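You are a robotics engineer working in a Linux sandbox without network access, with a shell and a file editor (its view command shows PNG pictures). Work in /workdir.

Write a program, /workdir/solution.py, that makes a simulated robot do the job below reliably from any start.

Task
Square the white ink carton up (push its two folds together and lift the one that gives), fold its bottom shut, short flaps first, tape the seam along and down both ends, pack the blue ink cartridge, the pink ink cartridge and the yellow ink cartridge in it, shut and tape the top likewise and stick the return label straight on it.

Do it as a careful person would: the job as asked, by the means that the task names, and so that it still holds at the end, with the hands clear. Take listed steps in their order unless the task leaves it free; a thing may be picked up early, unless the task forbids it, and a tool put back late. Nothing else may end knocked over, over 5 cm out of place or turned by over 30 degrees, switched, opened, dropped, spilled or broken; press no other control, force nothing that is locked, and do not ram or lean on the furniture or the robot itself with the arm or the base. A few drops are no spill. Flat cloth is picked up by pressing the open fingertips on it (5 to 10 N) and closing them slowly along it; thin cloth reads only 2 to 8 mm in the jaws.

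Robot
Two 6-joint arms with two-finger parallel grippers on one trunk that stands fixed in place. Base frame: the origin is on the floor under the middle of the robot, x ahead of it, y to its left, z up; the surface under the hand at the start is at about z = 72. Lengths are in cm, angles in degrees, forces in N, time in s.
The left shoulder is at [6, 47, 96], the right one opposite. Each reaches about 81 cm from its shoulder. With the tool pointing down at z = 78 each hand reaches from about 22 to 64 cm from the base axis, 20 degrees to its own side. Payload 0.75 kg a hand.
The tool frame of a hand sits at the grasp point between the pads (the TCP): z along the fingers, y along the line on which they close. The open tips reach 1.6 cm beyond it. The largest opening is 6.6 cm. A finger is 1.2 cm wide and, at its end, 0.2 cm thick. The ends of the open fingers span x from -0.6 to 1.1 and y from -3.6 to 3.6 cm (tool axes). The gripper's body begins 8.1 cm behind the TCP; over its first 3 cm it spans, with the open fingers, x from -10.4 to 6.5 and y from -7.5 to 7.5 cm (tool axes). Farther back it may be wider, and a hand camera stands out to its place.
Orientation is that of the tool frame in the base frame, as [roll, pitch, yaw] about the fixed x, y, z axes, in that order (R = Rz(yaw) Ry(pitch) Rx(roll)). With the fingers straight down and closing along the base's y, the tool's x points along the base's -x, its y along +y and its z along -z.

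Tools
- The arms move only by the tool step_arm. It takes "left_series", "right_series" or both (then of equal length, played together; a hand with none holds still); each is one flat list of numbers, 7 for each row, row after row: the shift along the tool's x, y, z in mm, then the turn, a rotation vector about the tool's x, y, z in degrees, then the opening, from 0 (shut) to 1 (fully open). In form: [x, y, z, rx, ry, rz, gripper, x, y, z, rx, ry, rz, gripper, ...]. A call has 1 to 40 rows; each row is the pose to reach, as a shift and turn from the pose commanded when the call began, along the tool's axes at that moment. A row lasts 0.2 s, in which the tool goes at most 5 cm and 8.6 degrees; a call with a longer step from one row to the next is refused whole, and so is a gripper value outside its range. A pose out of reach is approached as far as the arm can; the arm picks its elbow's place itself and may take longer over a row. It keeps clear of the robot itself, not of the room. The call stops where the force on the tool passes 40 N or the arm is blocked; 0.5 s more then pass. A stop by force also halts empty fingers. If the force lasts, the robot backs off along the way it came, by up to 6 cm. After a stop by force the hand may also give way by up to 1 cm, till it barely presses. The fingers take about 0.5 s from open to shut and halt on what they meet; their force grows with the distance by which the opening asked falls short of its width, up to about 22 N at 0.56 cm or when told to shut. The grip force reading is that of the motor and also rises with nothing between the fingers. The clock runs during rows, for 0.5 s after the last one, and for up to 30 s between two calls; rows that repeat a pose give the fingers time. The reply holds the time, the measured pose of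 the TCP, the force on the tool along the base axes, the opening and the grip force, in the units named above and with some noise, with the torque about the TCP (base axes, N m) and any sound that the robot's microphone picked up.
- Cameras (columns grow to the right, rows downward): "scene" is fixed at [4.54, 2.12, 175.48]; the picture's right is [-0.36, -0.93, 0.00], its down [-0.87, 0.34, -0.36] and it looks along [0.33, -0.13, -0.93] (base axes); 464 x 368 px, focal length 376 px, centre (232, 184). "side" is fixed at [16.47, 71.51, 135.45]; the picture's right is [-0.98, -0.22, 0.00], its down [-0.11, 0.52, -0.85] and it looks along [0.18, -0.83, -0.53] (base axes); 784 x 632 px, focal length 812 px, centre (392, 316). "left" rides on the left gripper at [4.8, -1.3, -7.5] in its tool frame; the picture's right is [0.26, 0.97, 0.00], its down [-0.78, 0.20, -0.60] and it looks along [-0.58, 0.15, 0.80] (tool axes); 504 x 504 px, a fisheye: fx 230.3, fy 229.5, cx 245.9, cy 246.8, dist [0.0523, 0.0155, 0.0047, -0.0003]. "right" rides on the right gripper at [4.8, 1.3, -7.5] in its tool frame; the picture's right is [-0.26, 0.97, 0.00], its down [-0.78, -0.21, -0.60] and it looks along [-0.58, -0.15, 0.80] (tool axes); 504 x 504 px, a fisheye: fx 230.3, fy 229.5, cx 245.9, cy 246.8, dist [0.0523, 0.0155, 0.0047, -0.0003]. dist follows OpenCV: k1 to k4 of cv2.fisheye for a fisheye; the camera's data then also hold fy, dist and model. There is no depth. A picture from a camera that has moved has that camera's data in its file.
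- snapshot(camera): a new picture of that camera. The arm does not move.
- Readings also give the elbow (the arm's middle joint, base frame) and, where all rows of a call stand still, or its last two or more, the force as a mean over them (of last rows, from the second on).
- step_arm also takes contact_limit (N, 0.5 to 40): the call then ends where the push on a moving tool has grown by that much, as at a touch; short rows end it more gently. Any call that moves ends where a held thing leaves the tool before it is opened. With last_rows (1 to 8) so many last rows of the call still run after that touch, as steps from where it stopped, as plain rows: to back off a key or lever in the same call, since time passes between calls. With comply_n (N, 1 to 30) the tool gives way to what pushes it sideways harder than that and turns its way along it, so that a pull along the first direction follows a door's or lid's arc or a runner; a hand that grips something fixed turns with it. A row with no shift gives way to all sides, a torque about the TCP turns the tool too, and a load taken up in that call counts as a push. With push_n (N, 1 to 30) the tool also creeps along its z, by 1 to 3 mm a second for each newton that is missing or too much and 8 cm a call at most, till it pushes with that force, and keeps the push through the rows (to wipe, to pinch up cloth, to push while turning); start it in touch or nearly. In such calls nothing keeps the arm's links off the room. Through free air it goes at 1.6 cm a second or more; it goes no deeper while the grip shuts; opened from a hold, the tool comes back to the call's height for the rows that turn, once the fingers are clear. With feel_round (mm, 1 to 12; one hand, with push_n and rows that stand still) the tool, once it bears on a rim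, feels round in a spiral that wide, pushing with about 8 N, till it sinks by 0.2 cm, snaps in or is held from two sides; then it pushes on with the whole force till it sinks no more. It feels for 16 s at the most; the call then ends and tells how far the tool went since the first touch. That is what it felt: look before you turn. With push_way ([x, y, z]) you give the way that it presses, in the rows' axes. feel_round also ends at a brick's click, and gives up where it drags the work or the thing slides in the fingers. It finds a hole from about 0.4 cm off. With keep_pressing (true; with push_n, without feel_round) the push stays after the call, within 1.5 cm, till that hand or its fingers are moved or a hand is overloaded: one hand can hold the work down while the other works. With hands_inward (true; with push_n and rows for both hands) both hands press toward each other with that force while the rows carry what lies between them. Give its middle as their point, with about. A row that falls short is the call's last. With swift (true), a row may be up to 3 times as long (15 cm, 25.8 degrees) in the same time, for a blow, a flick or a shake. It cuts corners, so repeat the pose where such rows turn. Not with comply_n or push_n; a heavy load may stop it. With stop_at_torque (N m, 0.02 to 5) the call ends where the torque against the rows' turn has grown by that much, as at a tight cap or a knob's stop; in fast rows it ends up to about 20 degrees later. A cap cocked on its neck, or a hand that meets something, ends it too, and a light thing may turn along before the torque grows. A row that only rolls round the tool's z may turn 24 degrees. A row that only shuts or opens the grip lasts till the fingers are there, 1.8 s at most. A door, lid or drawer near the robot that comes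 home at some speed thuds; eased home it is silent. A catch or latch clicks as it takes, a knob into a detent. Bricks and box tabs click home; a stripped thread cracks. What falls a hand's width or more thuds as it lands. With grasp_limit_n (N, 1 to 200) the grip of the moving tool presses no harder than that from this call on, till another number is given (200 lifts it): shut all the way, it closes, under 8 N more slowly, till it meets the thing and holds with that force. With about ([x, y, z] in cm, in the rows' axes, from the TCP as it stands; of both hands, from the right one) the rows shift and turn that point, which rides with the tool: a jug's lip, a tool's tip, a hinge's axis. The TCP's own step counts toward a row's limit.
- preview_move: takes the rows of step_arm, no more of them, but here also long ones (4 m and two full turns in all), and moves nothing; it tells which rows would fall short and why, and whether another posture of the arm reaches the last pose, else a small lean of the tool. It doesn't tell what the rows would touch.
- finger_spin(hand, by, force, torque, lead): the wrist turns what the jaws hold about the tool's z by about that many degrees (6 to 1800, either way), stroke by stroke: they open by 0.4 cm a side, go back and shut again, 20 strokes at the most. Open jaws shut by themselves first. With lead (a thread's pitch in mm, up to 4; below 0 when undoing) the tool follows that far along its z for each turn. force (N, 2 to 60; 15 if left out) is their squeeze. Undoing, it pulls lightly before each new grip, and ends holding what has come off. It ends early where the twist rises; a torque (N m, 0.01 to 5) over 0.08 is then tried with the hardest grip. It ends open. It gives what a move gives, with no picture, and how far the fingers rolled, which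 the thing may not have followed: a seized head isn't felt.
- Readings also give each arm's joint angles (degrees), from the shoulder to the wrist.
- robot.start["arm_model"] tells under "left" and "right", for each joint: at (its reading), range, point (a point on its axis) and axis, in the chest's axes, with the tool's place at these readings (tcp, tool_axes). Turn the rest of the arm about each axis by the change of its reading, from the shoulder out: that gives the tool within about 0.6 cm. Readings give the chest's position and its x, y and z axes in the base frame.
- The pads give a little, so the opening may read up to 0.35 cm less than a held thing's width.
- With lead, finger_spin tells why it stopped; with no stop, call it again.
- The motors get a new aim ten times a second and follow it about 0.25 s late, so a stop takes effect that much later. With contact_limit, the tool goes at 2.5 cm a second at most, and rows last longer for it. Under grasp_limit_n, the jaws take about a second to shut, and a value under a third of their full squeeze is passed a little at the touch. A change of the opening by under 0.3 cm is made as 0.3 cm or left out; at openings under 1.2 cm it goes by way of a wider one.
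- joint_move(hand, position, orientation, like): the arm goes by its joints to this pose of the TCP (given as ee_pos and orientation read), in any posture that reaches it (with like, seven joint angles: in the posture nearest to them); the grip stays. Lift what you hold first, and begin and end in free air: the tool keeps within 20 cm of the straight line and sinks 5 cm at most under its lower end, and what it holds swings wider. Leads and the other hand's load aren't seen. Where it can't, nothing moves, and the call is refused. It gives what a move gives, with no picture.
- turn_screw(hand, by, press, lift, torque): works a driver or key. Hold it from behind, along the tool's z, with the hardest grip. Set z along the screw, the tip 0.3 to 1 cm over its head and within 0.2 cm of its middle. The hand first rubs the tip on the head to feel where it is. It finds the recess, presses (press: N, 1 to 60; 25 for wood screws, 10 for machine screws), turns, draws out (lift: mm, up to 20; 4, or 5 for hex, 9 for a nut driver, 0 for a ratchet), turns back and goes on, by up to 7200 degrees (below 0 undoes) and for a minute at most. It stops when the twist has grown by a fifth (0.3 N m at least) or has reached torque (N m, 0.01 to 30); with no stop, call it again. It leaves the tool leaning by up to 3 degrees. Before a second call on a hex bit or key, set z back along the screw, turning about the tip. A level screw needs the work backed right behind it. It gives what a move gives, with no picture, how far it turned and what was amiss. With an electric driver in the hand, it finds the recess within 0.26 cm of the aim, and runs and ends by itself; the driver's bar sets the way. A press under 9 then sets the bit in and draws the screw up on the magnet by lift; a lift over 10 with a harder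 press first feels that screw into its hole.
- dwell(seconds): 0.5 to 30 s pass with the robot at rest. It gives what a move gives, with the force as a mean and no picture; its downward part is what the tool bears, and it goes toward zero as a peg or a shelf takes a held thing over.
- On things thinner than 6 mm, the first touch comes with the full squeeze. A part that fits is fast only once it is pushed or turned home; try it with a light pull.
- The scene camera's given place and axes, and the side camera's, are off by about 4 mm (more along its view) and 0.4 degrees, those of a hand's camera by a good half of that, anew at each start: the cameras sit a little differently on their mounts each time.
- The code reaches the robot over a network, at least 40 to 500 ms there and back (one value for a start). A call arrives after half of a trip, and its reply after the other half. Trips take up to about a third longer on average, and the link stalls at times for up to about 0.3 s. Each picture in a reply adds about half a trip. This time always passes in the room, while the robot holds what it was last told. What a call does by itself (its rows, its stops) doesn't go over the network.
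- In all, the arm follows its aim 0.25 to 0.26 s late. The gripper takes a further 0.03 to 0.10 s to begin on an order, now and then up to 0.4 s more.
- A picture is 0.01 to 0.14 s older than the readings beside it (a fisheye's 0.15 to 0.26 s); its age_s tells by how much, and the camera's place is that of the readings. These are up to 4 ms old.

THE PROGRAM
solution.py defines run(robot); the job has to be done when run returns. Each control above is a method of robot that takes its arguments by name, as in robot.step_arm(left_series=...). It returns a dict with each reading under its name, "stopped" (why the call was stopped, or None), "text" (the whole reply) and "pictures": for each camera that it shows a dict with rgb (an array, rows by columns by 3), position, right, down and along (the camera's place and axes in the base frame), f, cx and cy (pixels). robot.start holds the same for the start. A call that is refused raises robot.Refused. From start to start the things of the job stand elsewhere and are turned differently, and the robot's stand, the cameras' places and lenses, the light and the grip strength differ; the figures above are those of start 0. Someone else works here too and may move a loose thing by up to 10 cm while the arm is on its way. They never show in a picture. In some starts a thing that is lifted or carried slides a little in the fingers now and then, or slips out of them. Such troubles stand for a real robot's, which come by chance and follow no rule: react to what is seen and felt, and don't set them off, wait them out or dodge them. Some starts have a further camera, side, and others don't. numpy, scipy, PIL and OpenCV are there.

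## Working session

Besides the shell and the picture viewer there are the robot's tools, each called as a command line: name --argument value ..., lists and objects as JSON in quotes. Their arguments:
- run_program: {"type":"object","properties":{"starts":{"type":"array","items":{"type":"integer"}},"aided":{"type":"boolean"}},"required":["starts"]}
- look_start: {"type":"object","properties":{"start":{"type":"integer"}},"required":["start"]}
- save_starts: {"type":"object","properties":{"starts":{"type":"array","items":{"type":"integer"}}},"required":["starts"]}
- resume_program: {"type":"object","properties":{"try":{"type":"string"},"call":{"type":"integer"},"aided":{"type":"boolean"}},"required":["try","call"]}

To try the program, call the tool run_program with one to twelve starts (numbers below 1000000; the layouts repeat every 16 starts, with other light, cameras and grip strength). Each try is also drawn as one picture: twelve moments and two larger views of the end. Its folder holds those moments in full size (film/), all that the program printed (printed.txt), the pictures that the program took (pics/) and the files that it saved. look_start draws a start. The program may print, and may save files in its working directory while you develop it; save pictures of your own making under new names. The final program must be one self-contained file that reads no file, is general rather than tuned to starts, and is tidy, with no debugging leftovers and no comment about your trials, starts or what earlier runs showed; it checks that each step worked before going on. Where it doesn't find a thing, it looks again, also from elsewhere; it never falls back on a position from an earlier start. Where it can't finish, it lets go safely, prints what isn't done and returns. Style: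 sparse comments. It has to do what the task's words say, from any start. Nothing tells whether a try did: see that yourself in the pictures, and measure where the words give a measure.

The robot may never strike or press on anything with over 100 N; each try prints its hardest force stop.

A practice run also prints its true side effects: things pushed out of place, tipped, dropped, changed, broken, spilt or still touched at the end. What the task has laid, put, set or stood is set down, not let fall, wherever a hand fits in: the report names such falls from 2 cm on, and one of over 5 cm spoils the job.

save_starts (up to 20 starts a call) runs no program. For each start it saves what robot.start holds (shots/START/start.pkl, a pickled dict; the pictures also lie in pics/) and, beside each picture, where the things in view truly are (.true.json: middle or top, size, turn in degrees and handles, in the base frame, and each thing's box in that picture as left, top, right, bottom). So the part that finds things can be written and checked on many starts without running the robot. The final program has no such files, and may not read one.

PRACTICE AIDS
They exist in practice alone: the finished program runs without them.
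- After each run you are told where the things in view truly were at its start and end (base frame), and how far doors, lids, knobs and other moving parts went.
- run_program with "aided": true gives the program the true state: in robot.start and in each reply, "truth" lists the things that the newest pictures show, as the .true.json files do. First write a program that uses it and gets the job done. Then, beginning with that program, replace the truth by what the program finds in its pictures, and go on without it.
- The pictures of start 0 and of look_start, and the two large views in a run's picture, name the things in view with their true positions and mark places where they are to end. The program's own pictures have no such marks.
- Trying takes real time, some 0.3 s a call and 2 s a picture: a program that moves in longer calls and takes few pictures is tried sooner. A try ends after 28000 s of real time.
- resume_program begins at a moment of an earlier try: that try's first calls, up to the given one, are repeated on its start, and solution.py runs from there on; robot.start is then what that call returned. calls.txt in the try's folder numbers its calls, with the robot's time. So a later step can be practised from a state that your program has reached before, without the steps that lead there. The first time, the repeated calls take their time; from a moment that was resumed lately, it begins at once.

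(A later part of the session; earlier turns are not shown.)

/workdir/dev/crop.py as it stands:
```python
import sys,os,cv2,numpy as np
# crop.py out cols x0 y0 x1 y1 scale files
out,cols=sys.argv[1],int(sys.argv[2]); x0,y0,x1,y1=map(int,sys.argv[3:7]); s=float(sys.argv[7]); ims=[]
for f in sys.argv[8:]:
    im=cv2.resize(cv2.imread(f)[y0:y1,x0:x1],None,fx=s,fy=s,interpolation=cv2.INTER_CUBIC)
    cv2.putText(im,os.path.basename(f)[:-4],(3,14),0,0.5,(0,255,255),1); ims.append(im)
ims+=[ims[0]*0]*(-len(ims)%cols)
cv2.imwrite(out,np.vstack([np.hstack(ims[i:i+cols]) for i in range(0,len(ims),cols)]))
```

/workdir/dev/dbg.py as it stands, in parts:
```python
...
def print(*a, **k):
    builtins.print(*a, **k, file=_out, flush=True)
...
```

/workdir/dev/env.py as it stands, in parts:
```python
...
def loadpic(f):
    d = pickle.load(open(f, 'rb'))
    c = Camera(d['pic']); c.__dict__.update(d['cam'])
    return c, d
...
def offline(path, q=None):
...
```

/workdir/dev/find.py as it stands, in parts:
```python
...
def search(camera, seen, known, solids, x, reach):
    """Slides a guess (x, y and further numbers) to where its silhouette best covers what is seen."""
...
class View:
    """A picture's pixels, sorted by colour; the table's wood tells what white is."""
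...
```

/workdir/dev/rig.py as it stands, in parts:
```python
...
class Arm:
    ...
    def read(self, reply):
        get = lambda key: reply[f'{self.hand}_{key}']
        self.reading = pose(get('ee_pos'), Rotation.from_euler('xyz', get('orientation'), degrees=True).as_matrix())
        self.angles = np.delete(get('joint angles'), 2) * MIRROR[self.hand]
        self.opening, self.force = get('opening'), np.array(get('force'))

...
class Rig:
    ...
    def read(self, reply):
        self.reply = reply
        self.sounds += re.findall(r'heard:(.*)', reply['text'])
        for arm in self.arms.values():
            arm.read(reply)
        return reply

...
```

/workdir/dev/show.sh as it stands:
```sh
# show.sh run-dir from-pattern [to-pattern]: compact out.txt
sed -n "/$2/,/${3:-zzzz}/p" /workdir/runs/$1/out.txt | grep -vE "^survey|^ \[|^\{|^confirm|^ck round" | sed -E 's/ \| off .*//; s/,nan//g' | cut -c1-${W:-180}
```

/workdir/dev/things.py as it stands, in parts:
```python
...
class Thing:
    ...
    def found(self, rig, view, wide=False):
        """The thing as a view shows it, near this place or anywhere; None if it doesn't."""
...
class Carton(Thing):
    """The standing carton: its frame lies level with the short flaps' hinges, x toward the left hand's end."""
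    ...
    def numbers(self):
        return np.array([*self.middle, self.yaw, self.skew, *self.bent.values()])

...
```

```bash
cd /workdir; for s in 3 7 1 12; do echo "== $s"; W=150 bash dev/show.sh 082_start$s '#### 1' '#### 3' | grep -E '!!|Again|^find|####|creased|choose (squeeze|stand|overbend|steer|draw)|pinned|a95|hang' | cut -c1-150 | head -48; done | sed -E 's/the commanded pose.*//; s/ \| r 29.*//' | cut -c1-140
```

```text
== 3
#### 1 square the carton up
find q0.95 carton 47.5,3.1,-12.9,3.7
  choose squeeze [ 0 90] 0.2
  choose squeeze [ 0 46 90] 0.7
035pinned l 36.0,5.2,72.5 lag 0.2,-0.0,-0.0 F -5,4,13 | r 39.5,-19.9,75.5 lag -0.1,0.0,-0.0 F 1,1,-1 |  C=[47.8, 3.3, 72.2]/-103/0 LW=2
045a95 l 36.2,5.2,72.5 lag 0.1,-0.0,-0.0 F -2,1,11 | r 43.4,-3.2,86.7 lag -0.2,0.3,0.3 F -1,-2,-1 |  C=[47.9, 3.5, 72.2]/-102/0 LW=96
find q0.95 carton 48.1,3.2,-12.2,43.7
  choose stand [ 35  30 -90   0] 11.3 | r strain 0.4 chest@1 -1.8
061hang l 29.8,52.2,107.4 lag 0.0,-0.2,0.6 F 1,-1,1 | r 47.1,-5.9,98.1 lag 0.0,-0.0,0.0 F -4,-4,-4 |  C=[35.1, -1.7, 88.3]/-90/88 bb=-2 LW=5
find q0.89 carton 41.9,-6.7,89.5,52.5,0,-0,-0,0 err 0.1,-0.5,-0.5,0.6,-0
  choose overbend [65  0] 1.2
  !! 80 ['stopped in row 4 (left hand): the force on the tool passed its limit at 40 N (the readings are from after the stop); 
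find q0.90 carton 42.5,-9.0,95.8,39.0,0,0,-0,0 err 0.1,-0.3,-0.2,0.4,-0
  choose overbend [65  0] 1.3
  !! 99 ['stopped in row 3 (left hand): the held thing left the tool; 
  !! 100 ['stopped in row 5 (left hand): the held thing left the tool; 
find q0.90 carton 42.1,-6.0,82.1,40.7,0,0,-0,0 err -0.0,-0.2,-0.9,0.2,1
  choose overbend [65  0] 0.8
  !! 114 ['stopped in row 3 (right hand): the held thing left the tool; 
find q0.90 carton 41.0,-8.2,53.4,100.3,0,0,-0,0 err -0.1,-0.5,-0.6,1.9,1
#### 2 fold its bottom shut
find q0.90 carton 41.0,-8.2,53.4,100.4,0,0,-0,0 err -0.1,-0.5,-0.6,2.0,1
find q0.88 carton 40.6,-7.3,128.7,87.1,0,0,-0,0 err 0.1,-0.8,-0.3,-2.9,1,1
  !! 157 ['stopped in row 7 (left hand): the held thing left the tool; 
158creased l 32.2,-0.3,86.7 lag 0.2,0.0,-0.0 F -4,4,-3 | r 47.6,-16.1,93.9 lag 0.0,0.1,0.0 F -0,-0,1 |  C=[34.8, -11.6, 85.0]/-50/90 bb=1 bt
173creased l 32.8,-0.8,89.3 lag -0.1,0.1,-0.9 F 1,-2,-1 | r 48.7,-14.6,86.6 lag 0.1,0.2,0.1 F -2,-0,0 |  C=[35.1, -12.1, 84.7]/-50/90 bb=1 b
find q0.91 carton 43.2,-10.2,130.8,86.9,95,0,95,0 err 0.1,-0.8,0.8,-3.1,1
find q0.90 carton 40.1,-6.3,128.5,87.0,95,0,95,0 err 0.1,-0.7,0.5,-3.0,0
find q0.93 carton 42.2,-4.5,128.3,88.3,88,54,90,58 err 0.2,-0.7,-0.7,-1.7
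#### 3 tape its bottom
== 7
#### 1 square the carton up
find q0.94 carton 43.6,-1.5,-0.7,1.2
  choose squeeze [ 0 90] 1.6
  choose squeeze [ 0 44 90] 14.1 | l strain 0.8 chest@1 -2.8 9@4 0.4
  choose draw [320  14   0] 0.6
  choose draw [40  5  0] 0.2
find q0.94 carton 49.2,2.6,-8.8,2.1
  choose squeeze [ 0 90] 1.0
  choose squeeze [ 0 47 90] 0.7
045pinned l 37.5,3.7,72.3 lag 0.3,0.1,0.1 F -4,2,9 | r 42.6,-20.9,75.6 lag -0.1,-0.0,-0.1 F -2,-1,-0 |  LW=2
055a95 l 37.5,3.7,72.3 lag 0.3,0.1,0.1 F -3,-1,11 | r 45.6,-3.7,86.7 lag -0.2,-0.1,0.3 F 5,5,0 |  LW=2
find q0.94 carton 49.5,2.5,-9.9,2.1
  choose squeeze [ 0 90] 0.9
  choose squeeze [ 0 47 90] 0.7
066pinned l 37.9,3.8,72.3 lag 0.3,0.2,0.1 F -2,-1,12 | r 42.8,-20.9,75.4 lag -0.0,-0.0,-0.0 F 1,1,-0 |  lb=-2 LW=2
076a95 l 37.9,3.8,72.3 lag 0.3,0.2,0.1 F -2,-0,9 | r 45.6,-3.6,86.9 lag -0.0,-0.2,0.1 F 4,3,0 |  lb=-2 LW=2
find q0.94 carton 49.8,2.5,-10.5,1.5
  choose squeeze [ 0 90] 0.9
  choose squeeze [ 0 47 90] 0.7
087pinned l 38.3,4.1,72.3 lag 0.1,-0.1,0.1 F -2,0,12 | r 42.6,-20.9,75.3 lag -0.1,-0.0,-0.0 F -0,-1,-1 |  lb=-1 LW=2
097a95 l 38.3,4.2,72.3 lag 0.1,-0.1,0.1 F -1,-1,9 | r 46.0,-3.7,86.9 lag -0.2,-0.1,0.1 F 1,1,-0 |  lb=-1 LW=2
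find q0.94 carton 50.3,2.5,-11.9,1.9
  choose squeeze [ 0 90] 0.6
  choose squeeze [ 0 47 90] 0.7
108pinned l 38.6,4.5,72.3 lag 0.3,-0.1,0.2 F -2,-1,11 | r 42.7,-20.6,75.5 lag -0.1,-0.0,-0.0 F -2,-1,-0 |  lb=-1 LW=2
118a95 l 38.7,4.5,72.3 lag 0.3,-0.1,0.1 F -2,-3,9 | r 46.0,-3.5,86.7 lag 0.1,-0.1,0.3 F 5,4,0 |  lb=-1 LW=2
find q0.94 carton 50.5,2.5,-12.9,2.3
  choose squeeze [ 0 90] 0.4
  choose squeeze [ 0 47 90] 0.7
129pinned l 38.8,4.7,72.3 lag 0.4,-0.1,0.2 F -4,4,14 | r 42.3,-20.5,75.2 lag -0.1,0.0,-0.1 F -0,0,-1 |  lb=-2 LW=2
139a95 l 39.1,4.9,72.3 lag 0.1,-0.3,0.1 F -1,4,11 | r 46.9,-3.2,88.9 lag -0.6,-0.3,-1.9 F 5,2,11 |  C=[51.2, 3.8, 72.2]/-100/0 lb=-1 LW=93
find q0.94 carton 51.0,3.2,-10.5,39.2
  choose stand [ 30  30 -90   0] 2.0
155hang l 29.9,52.2,107.4 lag -0.0,-0.2,0.6 F 1,-0,-0 | r 47.3,-5.8,98.5 lag -0.0,-0.0,-0.0 F 1,0,-1 |  C=[36.0, -1.4, 88.7]/-89/88 bb=-2 lb
find q0.90 carton 42.3,-6.9,90.0,50.1,0,0,0,-0 err -0.4,-0.4,0.0,0.5,-0
  choose overbend [65  0] 1.2
find q0.93 carton 41.0,-8.1,58.4,95.8,0,0,0,-0 err -0.5,-0.5,-0.6,1.8,-0
#### 2 fold its bottom shut
find q0.93 carton 41.0,-8.1,58.4,95.8,0,0,0,-0 err -0.5,-0.5,-0.6,1.8,-0
find q0.92 carton 40.2,-7.4,128.5,84.1,0,0,0,-0 err -0.2,-0.9,0.5,-5.9,-0,0
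211creased l 31.9,-0.1,85.6 lag 0.2,-0.3,1.1 F 3,-2,-0 | r 46.7,-15.9,93.9 lag 0.5,-0.2,0.0 F -6,-1,-1 |  C=[33.9, -11.7, 84.7]/-49/90 bb=-1
  !! 226 ['stopped in row 9 (right hand): the held thing left the tool; 
227creased l 32.3,-0.7,88.2 lag 0.1,-0.1,0.2 F 1,-2,1 | r 48.0,-14.1,86.7 lag 0.4,-0.4,-0.0 F -3,2,0 |  C=[34.3, -11.8, 84.6]/-48/90 bb=-1 b
find q0.94 carton 39.6,-7.4,131.9,85.0,95,0,95,-0 err -0.3,-0.9,-0.1,-5.0,1
find q0.92 carton 39.4,-7.4,131.9,87.7,86,64,94,51 err -0.2,-0.5,-0.1,-2.3
#### 3 tape its bottom
== 1
#### 1 square the carton up
find q0.95 carton 40.5,3.9,1.9,1.5
  choose squeeze [ 0 90] 0.4
  choose squeeze [ 0 47 90] 29.0 | l strain 0.6 platform@2 -0.8 chest@1 -5.6
  choose draw [320  14   0] 0.4
  choose draw [20 14  0] 0.2
find q0.96 carton 48.9,3.9,0.4,6.4
  choose squeeze [ 0 90] 0.2
  choose squeeze [ 0 47 90] 0.8
045pinned l 37.2,3.1,72.6 lag 0.2,0.2,-0.2 F -4,-0,15 | r 46.3,-20.6,75.2 lag -0.1,0.0,-0.1 F -1,0,-0 |  C=[48.8, 3.8, 72.2]/-90/0 LW=2
055a95 l 37.3,3.2,72.7 lag 0.1,0.1,-0.2 F -2,0,12 | r 46.3,-3.1,87.0 lag -0.2,0.1,0.0 F 2,-1,0 |  C=[48.9, 4.0, 72.2]/-89/0 LW=96
find q0.96 carton 49.4,4.3,1.3,43.0
  choose stand [ 25  30 -90   0] 1.7
071hang l 29.9,52.2,107.6 lag -0.0,-0.1,0.4 F 1,-0,1 | r 47.3,-5.8,98.4 lag 0.0,-0.0,-0.0 F 2,2,1 |  C=[35.0, -2.0, 88.7]/-91/88 bb=-2 LW=52
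find q0.88 carton 41.4,-7.1,89.7,52.2,0,0,-0,-0 err 0.6,-0.1,0.7,0.1,-0
  choose overbend [65  0] 1.2
find q0.80 carton 41.0,-8.3,71.4,98.3,0,0,-0,0 err 0.6,-0.2,0.4,1.7,-0
#### 2 fold its bottom shut
find q0.80 carton 41.0,-8.3,71.4,98.3,0,0,-0,0 err 0.6,-0.2,0.4,1.7,-0
find q0.86 carton 41.2,-7.8,127.3,85.9,0,0,-0,0 err 0.8,-0.9,0.3,-4.1,-0,-0
  !! 127 ['stopped in row 7 (left hand): the held thing left the tool; 
128creased l 33.1,-0.9,87.2 lag 0.1,0.3,-0.5 F -2,2,-2 | r 48.2,-16.8,94.0 lag -0.3,0.1,-0.1 F 1,-1,0 |  C=[35.1, -12.4, 85.0]/-53/90 bb=-1 
143creased l 33.7,-1.5,90.0 lag -0.2,0.5,-1.6 F 0,0,0 | r 49.1,-14.8,86.9 lag 0.1,-0.3,-0.2 F -1,0,2 |  C=[34.9, -12.2, 84.6]/-50/90 bb=-1 b
find q0.94 carton 41.7,-8.0,130.3,86.8,95,0,95,0 err 0.7,-0.5,0.3,-3.2,-0
find q0.91 carton 43.7,-6.6,129.3,88.8,94,69,87,57 err 0.6,-0.3,0.3,-1.2
#### 3 tape its bottom
== 12
#### 1 square the carton up
find q0.95 carton 38.1,-0.2,-0.5,5.8
  choose squeeze [ 0 90] 3.4 | r strain 0.2 pink cartridge@3 -0.1
  choose squeeze [ 0 46 90] 35.4 | l strain 0.7 platform@1 -2.3 chest@1 -6.1
  choose draw [ 0 14  0] 0.5
  choose draw [40  5  0] 0.4
find q0.95 carton 49.3,4.7,0.7,4.7
  choose squeeze [ 0 90] 0.3
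  choose squeeze [ 0 47 90] 0.8
045pinned l 37.5,4.0,72.4 lag 0.3,0.0,0.1 F -2,-3,9 | r 47.0,-19.5,75.3 lag -0.1,-0.0,-0.0 F -0,-1,-0 |  C=[49.2, 5.0, 72.2]/-90/0 LW=2
055a95 l 37.7,4.1,72.4 lag 0.2,-0.1,0.1 F -0,-1,9 | r 46.7,-2.5,87.0 lag -0.2,0.3,0.0 F -1,-2,-1 |  C=[49.3, 5.3, 72.2]/-89/0 LW=93
find q0.95 carton 49.8,5.2,0.6,40.3
  choose stand [ 25  30 -90   0] 1.4
071hang l 29.8,52.0,107.7 lag 0.1,0.1,0.4 F 1,-0,1 | r 47.3,-6.0,98.3 lag -0.0,0.0,-0.0 F 4,2,1 |  C=[35.2, -1.7, 88.1]/-90/88 bb=-2 LW=50
find q0.90 carton 42.0,-6.5,90.2,49.5,0,0,-0,-0 err 0.4,-0.2,-0.8,0.8,-0
  choose overbend [65  0] 1.2
find q0.89 carton 40.8,-8.3,66.8,98.1,0,-0,-0,-0 err 0.2,-0.3,-0.2,1.9,-0
#### 2 fold its bottom shut
find q0.89 carton 40.8,-8.3,66.4,97.8,0,-0,-0,-0 err 0.3,-0.3,-0.6,1.6,-0
find q0.88 carton 40.5,-7.5,128.3,86.3,0,-0,0,-0 err 0.6,-0.7,0.3,-3.7,0,-0
  !! 127 ['stopped in row 7 (left hand): the held thing left the tool; 
128creased l 32.3,-0.7,86.7 lag 0.0,0.3,-0.0 F -4,4,-3 | r 47.6,-16.3,93.8 lag -0.1,-0.0,0.1 F 1,1,1 |  C=[34.4, -12.1, 84.9]/-50/90 bb=-1 l
143creased l 32.7,-1.4,89.6 lag -0.0,0.5,-1.2 F 1,-0,-1 | r 48.6,-14.6,86.7 lag 0.1,-0.0,0.0 F -3,-2,1 |  C=[34.5, -12.3, 84.6]/-49/90 bb=-1
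find q0.94 carton 40.9,-7.8,131.8,86.3,95,0,95,-0 err 0.7,-0.6,-0.2,-3.7,-0
find q0.93 carton 40.6,-7.7,131.0,88.6,86,62,92,57 err 0.5,-0.3,-0.0,-1.4
#### 3 tape its bottom
```

```bash
cd /workdir; grep -hE 'touch|a24' runs/082_start7/out.txt runs/082_start6/out.txt runs/082_start3/out.txt | cut -c1-170; head -12 runs/082_start7/out.txt | cut -c1-200; W=170 bash dev/show.sh 082_start3 '064down' '#### 2' | sed -E 's/the commanded pose.*//' | head -50; ls runs/082_start7/*touch* runs/082_start7/*a24* runs/082_start7/*pinned*| head -30
```

```text
050touch l 37.5,3.7,72.3 lag 0.3,0.1,0.1 F -2,1,10 | r 43.0,-19.5,73.4 lag -0.1,-0.1,-0.1 F -1,-1,-0 |  LW=2
052a24 l 37.5,3.7,72.3 lag 0.3,0.1,0.1 F -2,0,10 | r 43.1,-18.1,78.8 lag 0.1,-0.2,0.4 F -0,0,-2 |  LW=2
071touch l 37.9,3.8,72.3 lag 0.3,0.2,0.1 F -2,1,9 | r 42.7,-19.5,73.3 lag 0.1,-0.0,0.0 F -2,-1,0 |  lb=-2 LW=2
073a24 l 37.9,3.8,72.3 lag 0.3,0.2,0.1 F -2,0,9 | r 42.9,-18.0,78.9 lag 0.2,-0.2,0.3 F 2,1,-2 |  lb=-2 LW=2
092touch l 38.3,4.1,72.3 lag 0.1,-0.1,0.1 F -1,-2,9 | r 43.0,-19.4,73.5 lag -0.1,-0.1,-0.1 F -2,-2,1 |  lb=-1 LW=2
094a24 l 38.3,4.1,72.3 lag 0.1,-0.1,0.1 F 0,-2,8 | r 43.3,-18.0,79.0 lag -0.1,-0.1,0.2 F 3,2,-2 |  lb=-1 LW=2
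113touch l 38.7,4.5,72.3 lag 0.3,-0.1,0.2 F -1,-1,9 | r 42.8,-19.1,73.4 lag 0.0,-0.1,-0.1 F -1,-1,-1 |  lb=-1 LW=2
115a24 l 38.7,4.5,72.3 lag 0.3,-0.1,0.2 F -2,-2,9 | r 43.1,-17.7,78.9 lag -0.0,-0.3,0.3 F 5,2,-2 |  lb=-1 LW=2
134touch l 38.8,4.7,72.3 lag 0.4,-0.1,0.2 F -5,4,12 | r 42.7,-19.0,73.7 lag 0.0,-0.1,-0.3 F -2,-3,1 |  lb=-2 LW=2
136a24 l 38.9,4.7,72.3 lag 0.3,-0.1,0.2 F -2,3,11 | r 43.1,-18.1,78.7 lag -0.1,0.3,0.5 F 2,-3,-4 |  lb=-1 LW=20
055touch l 37.5,3.9,72.5 lag 0.3,0.2,-0.1 F -4,2,11 | r 46.9,-18.5,73.4 lag -0.1,0.2,-0.0 F -2,-5,0 |  LW=2
057a24 l 37.6,3.9,72.5 lag 0.2,0.1,-0.1 F -3,2,12 | r 46.9,-17.5,78.6 lag -0.2,0.6,0.6 F 1,-6,-2 |  fb=1 LW=22
040touch l 36.0,5.2,72.5 lag 0.2,-0.0,-0.0 F -4,4,12 | r 39.8,-18.7,73.4 lag -0.2,0.1,-0.1 F -3,-2,-0 |  C=[47.8, 3.3, 72.2]/-103/0 LW=2
042a24 l 36.1,5.2,72.5 lag 0.1,-0.0,-0.0 F -3,2,12 | r 40.2,-17.8,78.7 lag -0.2,0.6,0.5 F 2,-6,-2 |  C=[47.9, 3.4, 72.2]/-103/0 LW=21
#### 0 find the things
{'left': 1054, 'right': 411} 0.015324477903435036 [ 0.38  0.22 -0.31 -0.09  0.16  0.18] 
 [[ 0.57 -0.2   0.08 -3.83 -0.55 -2.14  0.09  0.1  -0.53  0.21 -0.05 -0.06]
 [-0.87 -0.09  0.45  1.07  1.64 -2.42 -0.05 -0.04 -0.06 -0.02 -0.09  0.05]]
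survey q0.91 leafle 64.0,-17.6,-5.7 | off -31.0,-17.6,-5.7 
survey q0.94 carton 43.7,-1.5,-0.6,-0.8 | off -1.3,-1.5,-0.6 
survey q0.99 label 65.1,23.3,32.8 err -0.2,-0.8,-0.2 | off 15.1,-6.7,32.8 
survey q0.66 gun 60.8,-59.7,345.4 err -0.8,-0.2,0.4 | off 0.8,-19.7,345.4 
survey q0.96 blue c 34.1,-34.5,159.1 err -0.7,-0.5,-0.9 | off -10.9,-9.5,159.1 
survey q0.78 pink c 45.5,-34.2,14.9 err -0.6,-0.8,-1.1 | off 0.5,-9.2,14.9 
survey q0.88 yellow 55.6,-34.2,63.0 err -0.4,-0.6,1.0 | off 10.6,-9.2,63.0 
ck after 0 28 t 48 real 103
064down l 29.8,52.2,107.4 lag 0.0,-0.2,0.6 F 1,0,-1 | r 47.6,-6.0,94.7 lag -0.3,0.0,-0.3 F 3,2,1 |  C=[35.7, -1.7, 84.9]/-90/88 bb=-2 LW=52
find q0.89 carton 41.9,-6.7,89.5,52.5,0,-0,-0,0 err 0.1,-0.5,-0.5,0.6,-0
  choose overbend [65  0] 1.2
075astride l 36.2,8.7,85.0 lag -0.1,-0.0,-0.0 F 2,-1,-0 | r 47.6,-22.0,84.8 lag 0.0,-0.0,-0.1 F 0,-0,-2 |  C=[35.8, -1.7, 84.7]/-90/90 bb=-1 ft=1 LW=52
077skew73 l 37.0,6.2,84.8 lag 0.0,-0.3,0.1 F -4,7,1 | r 46.7,-20.7,85.0 lag -0.4,0.7,-0.1 F -1,-5,-1 |  C=[35.3, -3.0, 84.7]/-93/90 bb=-1 ft=1 LW=63
078skew95 l 38.2,3.9,84.7 lag -0.3,-0.6,0.2 F -7,16,4 | r 46.3,-20.1,85.1 lag -1.3,2.1,-0.2 F 6,-15,-1 |  C=[35.7, -3.8, 84.6]/-94/90 bb=-1 ft=-2 LW=63
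079skew116 l 38.9,2.1,84.5 lag -0.5,-1.1,0.4 F -13,27,7 | r 46.9,-20.4,85.1 lag -2.9,4.0,-0.2 F 5,-25,1 |  C=[36.7, -4.4, 84.6]/-90/90 bb=-1 ft=-3 LW=55
  !! 80 ['stopped in row 4 (left hand): the force on the tool passed its limit at 40 N (the readings are from after the stop); 
080skew138 l 39.0,0.7,84.3 lag -0.0,-0.0,0.0 F -1,0,-0 | r 45.9,-18.5,84.6 lag 0.0,0.0,0.0 F 10,-1,-1 |  C=[37.3, -2.9, 84.6]/-83/90 bb=-1 LW=35
find q0.90 carton 42.5,-9.0,95.8,39.0,0,0,-0,0 err 0.1,-0.3,-0.2,0.4,-0
  choose overbend [65  0] 1.3
092astride l 36.4,7.0,84.8 lag 0.0,0.0,-0.0 F 1,-1,-0 | r 49.0,-25.0,84.5 lag -0.0,0.0,-0.0 F 2,-0,-2 |  C=[37.2, -3.1, 84.6]/-83/90 bb=-1 ft=1 LW=37
094skew63 l 36.7,5.6,84.9 lag -0.0,-0.4,0.0 F -3,7,0 | r 48.2,-23.7,84.8 lag -0.7,0.9,0.1 F 6,-7,-2 |  C=[36.5, -3.8, 84.6]/-86/90 bb=-1 ft=1 LW=46
095skew88 l 37.6,2.8,84.8 lag 0.1,-0.2,0.1 F -1,1,0 | r 45.9,-19.8,84.8 lag -0.1,0.1,0.1 F 2,1,-2 |  C=[36.5, -2.0, 84.7]/-81/90 bb=-1 LW=32
096skew113 l 38.1,1.1,84.7 lag 0.1,-0.5,0.2 F -7,12,1 | r 45.4,-18.3,85.0 lag -0.9,1.1,-0.1 F 1,-9,-1 |  C=[36.6, -2.7, 84.6]/-81/90 bb=-1 LW=33
098skew138 l 38.6,-1.1,84.5 lag 0.2,-0.5,0.4 F -13,18,7 | r 47.0,-19.3,84.9 lag -3.8,4.9,-0.0 F 24,-23,4 |  C=[37.0, -4.8, 84.6]/-78/90 bb=2 ft=-1 LW=38
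  !! 99 ['stopped in row 3 (left hand): the held thing left the tool; 
  !! 100 ['stopped in row 5 (left hand): the held thing left the tool; 
101skew114 l 38.4,1.3,84.7 lag -0.5,-0.4,0.2 F -0,6,-4 | r 45.1,-18.0,84.9 lag -1.0,1.2,0.0 F 4,-7,3 |  C=[36.8, -2.3, 84.7]/-82/90 bb=2 LW=32 rb=-1
102skew86 l 36.8,3.0,85.8 lag -0.1,0.4,-0.9 F 1,-3,-2 | r 45.3,-19.7,84.2 lag -0.0,0.2,0.7 F 1,0,-1 |  C=[35.9, -0.5, 85.3]/-79/89 bb=2 LW=24 rb=-1
find q0.90 carton 42.1,-6.0,82.1,40.7,0,0,-0,0 err -0.0,-0.2,-0.9,0.2,1
  choose overbend [65  0] 0.8
  !! 114 ['stopped in row 3 (right hand): the held thing left the tool; 
115astride l 39.7,11.2,84.8 lag -0.1,0.0,-0.1 F -0,2,-2 | r 44.7,-23.3,84.9 lag -0.2,0.4,-0.0 F 3,-4,1 |  C=[38.7, 1.0, 84.7]/-93/90 bb=1 LW=30 rb=-1
117skew64 l 40.3,8.6,85.5 lag -0.6,-0.4,-0.6 F -2,8,-1 | r 44.4,-22.0,84.7 lag -0.4,0.7,0.2 F 2,-6,-1 |  C=[37.3, -0.4, 84.7]/-102/90 bb=1 LW=53 rb=-1
118skew89 l 40.6,4.9,85.8 lag -0.5,-0.2,-0.9 F -1,4,-0 | r 43.0,-19.2,84.8 lag -0.1,0.5,0.1 F -4,-4,-0 |  C=[35.2, -3.1, 84.7]/-116/90 bb=1 bt=1 LW=86 rb=-1
119skew113 l 40.7,1.9,85.9 lag -0.4,-0.1,-1.0 F -2,6,0 | r 42.3,-17.3,84.6 lag -0.0,0.4,0.3 F -3,-2,-0 |  C=[34.1, -5.6, 84.6]/-124/90 bb=1 LW=112 rb=-1
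121skew138 l 40.7,-1.3,85.9 lag -0.4,0.1,-1.0 F 0,-0,-0 | r 41.9,-15.1,84.6 lag -0.3,0.3,0.3 F 0,-1,-1 |  C=[33.8, -6.5, 84.6]/-144/90 bb=1 LW=134 rb=-1
122skew114 l 40.3,1.0,86.0 lag -0.3,0.3,-1.1 F -0,0,-1 | r 42.0,-17.3,84.5 lag 0.0,-0.0,0.4 F 3,1,-1 |  C=[34.0, -5.2, 84.6]/-138/90 bb=1 LW=119 rb=-1
123skew86 l 39.6,3.9,85.9 lag -0.2,0.3,-1.0 F 0,-2,-2 | r 42.5,-20.1,84.6 lag 0.1,-0.1,0.3 F 2,0,-1 |  C=[34.3, -4.3, 84.6]/-127/90 bb=1 LW=100 rb=-1
find q0.90 carton 41.0,-8.2,53.4,100.3,0,0,-0,0 err -0.1,-0.5,-0.6,1.9,1
ck after 1 129 t 348 real 618
#### 2 fold its bottom shut
runs/082_start7/045pinned_left.pkl
runs/082_start7/045pinned_left.png
runs/082_start7/045pinned_scene.pkl
runs/082_start7/045pinned_scene.png
runs/082_start7/045pinned_side.pkl
runs/082_start7/045pinned_side.png
runs/082_start7/050touch_scene.pkl
runs/082_start7/050touch_scene.png
runs/082_start7/052a24_scene.pkl
runs/082_start7/052a24_scene.png
runs/082_start7/052a24_side.pkl
runs/082_start7/052a24_side.png
runs/082_start7/066pinned_left.pkl
runs/082_start7/066pinned_left.png
runs/082_start7/066pinned_scene.pkl
runs/082_start7/066pinned_scene.png
runs/082_start7/066pinned_side.pkl
runs/082_start7/066pinned_side.png
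runs/082_start7/071touch_scene.pkl
runs/082_start7/071touch_scene.png
runs/082_start7/073a24_scene.pkl
runs/082_start7/073a24_scene.png
runs/082_start7/073a24_side.pkl
runs/082_start7/073a24_side.png
runs/082_start7/087pinned_left.pkl
runs/082_start7/087pinned_left.png
runs/082_start7/087pinned_scene.pkl
runs/082_start7/087pinned_scene.png
runs/082_start7/087pinned_side.pkl
runs/082_start7/087pinned_side.png
```

```bash
cd /workdir; for s in 0 1 6 7 9 10 12; do echo "== $s"; grep -E 'astride l 3[3-9]|skew(7|9|11[3-9]|13)' runs/082_start$s/out.txt | head -5 | sed -E 's/ (bb|ft|bt|fb|rb|lb)=[-0-9]+//g' | cut -c1-160; done; python3 dev/crop.py /tmp/a.png 3 130 90 330 290 2.2 runs/082_start3/075astride_scene.png runs/082_start3/092astride_scene.png runs/082_start6/090astride_scene.png
```

```text
== 0
085astride l 35.9,8.5,85.0 lag -0.2,0.0,-0.1 F 1,-1,0 | r 47.6,-22.2,84.9 lag 0.0,-0.0,-0.0 F -0,1,-1 |  C=[35.5, -2.1, 84.7]/-89/90 LW=52
087skew73 l 36.8,6.1,85.0 lag -0.1,-0.2,-0.1 F -2,7,1 | r 46.5,-20.7,84.7 lag -0.3,0.6,0.2 F 5,-4,1 |  C=[35.0, -3.3, 84.7]/-94/90 LW=63
088skew95 l 37.9,3.8,85.0 lag -0.3,-0.6,-0.1 F -7,14,3 | r 45.7,-19.4,84.9 lag -0.7,1.4,0.0 F -1,-11,-1 |  C=[34.8, -4.2, 84.7]/-98/90 LW=72
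090skew116 l 38.5,1.1,85.3 lag -0.3,-0.1,-0.4 F -0,2,-4 | r 44.0,-16.6,84.8 lag 0.1,0.3,0.1 F 0,-2,-2 |  C=[33.6, -7.9, 84.6]/-113/90 LW=115
092skew138 l 38.9,-2.0,86.1 lag -0.0,0.5,-1.2 F 1,-1,-1 | r 43.3,-14.7,85.5 lag -0.2,0.2,-0.6 F 1,-0,1 |  C=[33.5, -8.6, 84.6]/-130/90 LW=134
== 1
085astride l 35.7,8.1,85.0 lag 0.1,0.1,-0.0 F -1,0,0 | r 47.0,-22.4,84.5 lag 0.0,-0.0,-0.0 F 2,-0,-1 |  C=[34.8, -2.4, 84.7]/-89/90 LW=50
087skew73 l 36.7,5.9,84.9 lag -0.1,-0.2,0.0 F -3,6,0 | r 46.3,-21.0,84.7 lag -0.4,0.7,0.2 F 1,-4,-1 |  C=[34.3, -3.9, 84.7]/-95/90 LW=66
088skew95 l 37.8,3.5,84.8 lag -0.2,-0.4,0.1 F -3,10,3 | r 45.4,-19.2,85.1 lag -0.6,1.0,-0.2 F -1,-7,-2 |  C=[33.8, -5.5, 84.7]/-101/90 LW=83
089skew116 l 38.4,1.1,84.6 lag -0.2,-0.2,0.3 F -1,4,-1 | r 44.2,-16.8,85.2 lag -0.2,0.4,-0.3 F -4,-2,-0 |  C=[33.1, -8.3, 84.6]/-110/90 LW=114
091skew138 l 38.9,-1.6,84.5 lag 0.0,0.0,0.4 F 0,-2,-1 | r 43.3,-14.7,85.2 lag -0.3,0.2,-0.3 F -2,-1,-0 |  C=[33.0, -9.2, 84.6]/-124/90 LW=132
== 6
090astride l 35.2,8.7,85.0 lag 0.0,0.0,0.0 F -3,2,0 | r 46.8,-22.0,84.7 lag -0.0,-0.0,-0.1 F 1,-1,-0 |  C=[34.6, -1.8, 84.7]/-90/90 LW=51
092skew72 l 36.5,6.5,84.7 lag -0.2,-0.4,0.2 F -3,6,1 | r 46.0,-20.7,84.8 lag -0.2,0.6,0.1 F 9,-4,0 |  C=[34.3, -3.0, 84.6]/-96/90 LW=65
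093skew94 l 37.6,3.8,84.5 lag -0.2,-0.5,0.4 F -2,5,-1 | r 45.0,-18.5,85.1 lag -0.3,0.5,-0.2 F -2,-3,-0 |  C=[33.5, -5.2, 84.7]/-105/90 LW=91
094skew116 l 38.4,1.4,84.4 lag -0.3,-0.4,0.5 F -0,2,-2 | r 44.2,-16.7,85.2 lag -0.3,0.4,-0.3 F -2,-4,0 |  C=[33.3, -7.3, 84.7]/-113/90 LW=113
096skew138 l 38.8,-1.4,84.4 lag 0.1,-0.1,0.5 F 0,-2,-1 | r 43.4,-14.8,85.1 lag -0.3,0.3,-0.2 F -5,-4,-0 |  C=[33.1, -7.9, 84.6]/-131/90 LW=132
== 7
169astride l 36.6,8.6,84.9 lag -0.2,-0.0,-0.1 F 0,-0,0 | r 47.8,-22.6,84.5 lag 0.0,-0.0,-0.1 F -3,-1,-1 |  C=[36.6, -1.6, 84.6]/-90/90 LW=50
171skew72 l 37.5,6.2,85.0 lag -0.2,-0.2,-0.1 F -2,4,0 | r 46.7,-20.7,84.7 lag -0.1,0.3,0.2 F 0,-1,-2 |  C=[35.8, -3.1, 84.6]/-97/90 LW=68
172skew94 l 38.3,3.6,85.0 lag -0.2,-0.3,-0.1 F -2,5,0 | r 45.6,-18.8,85.0 lag -0.4,0.6,-0.1 F -2,-5,-1 |  C=[35.0, -4.8, 84.7]/-104/90 LW=86
173skew116 l 38.8,1.3,84.8 lag -0.3,-0.3,0.1 F -1,3,1 | r 44.3,-16.7,85.2 lag -0.2,0.2,-0.3 F -6,-4,1 |  C=[34.3, -7.0, 84.6]/-113/90 LW=111
175skew138 l 39.0,-1.5,84.8 lag -0.1,-0.0,0.1 F -0,0,-1 | r 43.4,-14.7,85.1 lag -0.4,0.2,-0.2 F 2,-1,-1 |  C=[34.0, -7.3, 84.6]/-133/90 LW=131
== 9
085astride l 35.3,8.8,84.8 lag -0.1,0.1,-0.1 F 1,1,-1 | r 46.9,-22.2,84.4 lag 0.1,-0.0,0.0 F 0,0,-2 |  C=[35.6, -2.1, 84.6]/-90/90 LW=51
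087skew72 l 36.4,6.1,85.0 lag -0.1,-0.1,-0.1 F -3,6,1 | r 46.0,-20.6,84.8 lag -0.2,0.4,0.1 F 4,-2,1 |  C=[34.9, -3.6, 84.7]/-96/90 LW=67
088skew94 l 37.5,3.5,85.1 lag -0.1,-0.2,-0.2 F -3,5,1 | r 44.9,-18.5,85.1 lag -0.2,0.5,-0.2 F -5,-4,-1 |  C=[34.2, -5.7, 84.7]/-105/90 LW=90
089skew116 l 38.3,1.1,85.0 lag -0.2,-0.2,-0.1 F -2,4,1 | r 44.1,-16.7,85.3 lag -0.2,0.3,-0.4 F -2,-3,1 |  C=[33.9, -7.9, 84.6]/-112/90 LW=114
091skew138 l 38.8,-1.8,84.9 lag 0.1,0.3,-0.0 F 0,-0,-1 | r 43.3,-14.6,85.2 lag -0.2,0.1,-0.3 F 4,-0,-0 |  C=[33.7, -8.8, 84.6]/-130/90 LW=134
== 10
085astride l 36.4,8.7,85.0 lag -0.1,0.0,-0.1 F -0,1,0 | r 48.2,-21.8,84.8 lag 0.0,0.0,0.0 F 1,-1,0 |  C=[36.1, -1.9, 84.7]/-89/90 LW=52
087skew74 l 37.2,6.0,84.9 lag -0.1,-0.1,0.0 F 1,0,-1 | r 46.9,-20.1,84.8 lag -0.1,0.3,0.1 F -3,-2,-2 |  C=[34.8, -3.9, 84.7]/-98/90 LW=75
088skew95 l 37.9,3.5,84.8 lag -0.0,-0.2,0.1 F -3,5,0 | r 45.6,-18.3,85.0 lag -0.2,0.5,-0.1 F -2,-4,-1 |  C=[34.1, -5.9, 84.7]/-105/90 LW=94
089skew116 l 38.4,1.2,84.6 lag -0.0,-0.3,0.3 F -1,4,-1 | r 44.5,-16.5,85.0 lag -0.2,0.3,-0.1 F 1,-2,0 |  C=[33.7, -8.0, 84.6]/-112/90 LW=116
091skew138 l 38.7,-1.6,84.5 lag 0.1,0.0,0.4 F -0,0,-2 | r 43.5,-14.7,84.9 lag -0.3,0.2,-0.0 F 4,1,-2 |  C=[33.5, -9.1, 84.6]/-125/90 LW=134
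== 12
085astride l 36.6,9.2,84.7 lag -0.0,0.1,-0.0 F -1,1,-1 | r 47.4,-22.1,84.6 lag -0.0,0.0,-0.0 F 1,1,-2 |  C=[35.7, -1.3, 84.6]/-90/90 LW=49
087skew71 l 37.2,6.3,84.9 lag -0.1,0.1,0.0 F -1,1,0 | r 46.5,-20.5,84.8 lag -0.1,0.3,0.1 F -2,-1,0 |  C=[34.6, -3.9, 84.6]/-99/90 LW=73
088skew93 l 37.9,3.5,84.7 lag -0.0,0.0,0.2 F -2,3,-0 | r 45.3,-18.5,85.1 lag -0.3,0.5,-0.2 F 6,-2,2 |  C=[33.8, -5.5, 84.6]/-105/90 LW=91
089skew115 l 38.6,1.2,84.7 lag -0.1,-0.1,0.2 F -2,3,1 | r 44.3,-16.7,85.3 lag -0.3,0.4,-0.4 F -4,-2,0 |  C=[33.4, -7.5, 84.6]/-112/90 LW=112
091skew138 l 38.8,-1.9,84.6 lag 0.1,0.4,0.3 F 1,-3,-1 | r 43.4,-14.9,85.3 lag -0.4,0.4,-0.4 F -6,-3,1 |  C=[33.1, -8.5, 84.6]/-129/90 LW=132
```

View /tmp/a.png

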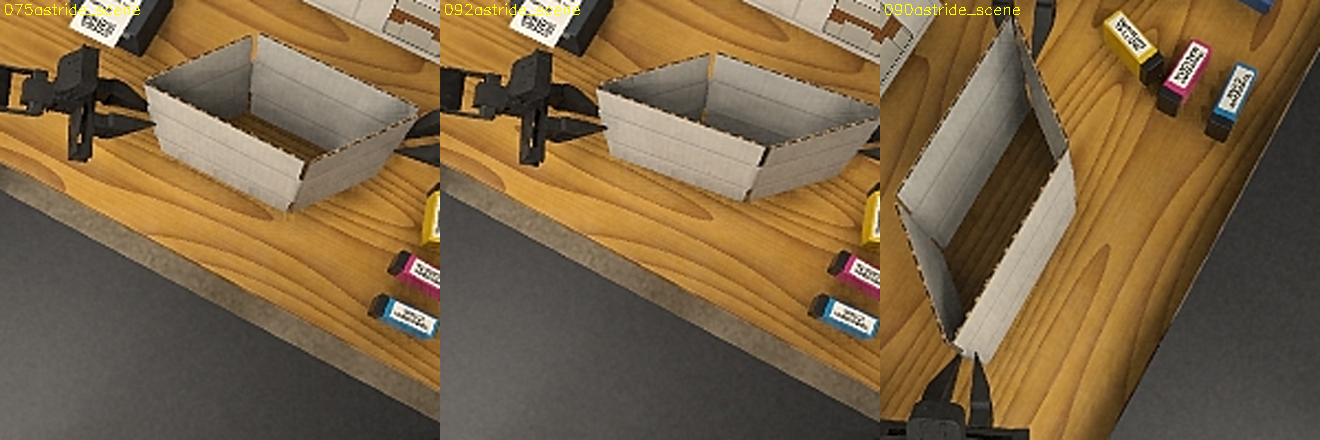

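```bash
cd /workdir; cat > /tmp/t6.py <<'EOF'
exec(open('/workdir/dev/env.py').read())
for s in (0, 1, 3, 6, 7, 9, 12):
    d = f'082_start{s}'
    n = int(re.search(r'^(\d+)sprung', open(f'runs/{d}/out.txt').read(), re.M)[1])
    ck = min(int(re.search(r'ck_(\d+)', f)[1]) for f in glob.glob(f'runs/{d}/ck_*') if int(re.search(r'ck_(\d+)', f)[1]) >= n)
    rig = offline(f'{d}/ck_{ck}.pkl')
    f = min((f for f in glob.glob(f'runs/{d}/p*_scene.pkl') if int(re.search(r'/p(\d+)', f)[1]) > n))
    cam, data = loadpic(f)
    for h, a in rig.arms.items(): a.angles = data['q'][h] - a.offset
    view = View(cam); c = rig.things['carton']
    out = []
    for l, r in ((95, 95), (95, 55), (55, 95)):
        t = Carton('down', *c.numbers[:4], l, 0, r, 0).found(rig, view)
        out.append('%d/%d a%.0f q%.2f' % (t.numbers[4], t.numbers[6], t.area, t.quality))
    print(s, out)
EOF
python3 /tmp/t6.py 2>&1 | head -20
```

```text
0 ['95/95 a4244 q0.89', '94/55 a4190 q0.89', '48/94 a4247 q0.89']
1 ['95/94 a5389 q0.94', '94/83 a5395 q0.94', '103/94 a5371 q0.94']
3 ['94/94 a5149 q0.91', '94/88 a5148 q0.91', '75/95 a5154 q0.91']
6 ['95/94 a5094 q0.80', '95/55 a5370 q0.89', '51/94 a5099 q0.81']
7 ['95/95 a6657 q0.94', '95/91 a6655 q0.94', '60/95 a6657 q0.94']
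9 ['95/95 a6371 q0.91', '95/87 a6365 q0.91', '81/94 a6376 q0.91']
12 ['94/94 a5403 q0.93', '95/93 a5403 q0.93', '83/94 a5410 q0.93']
```

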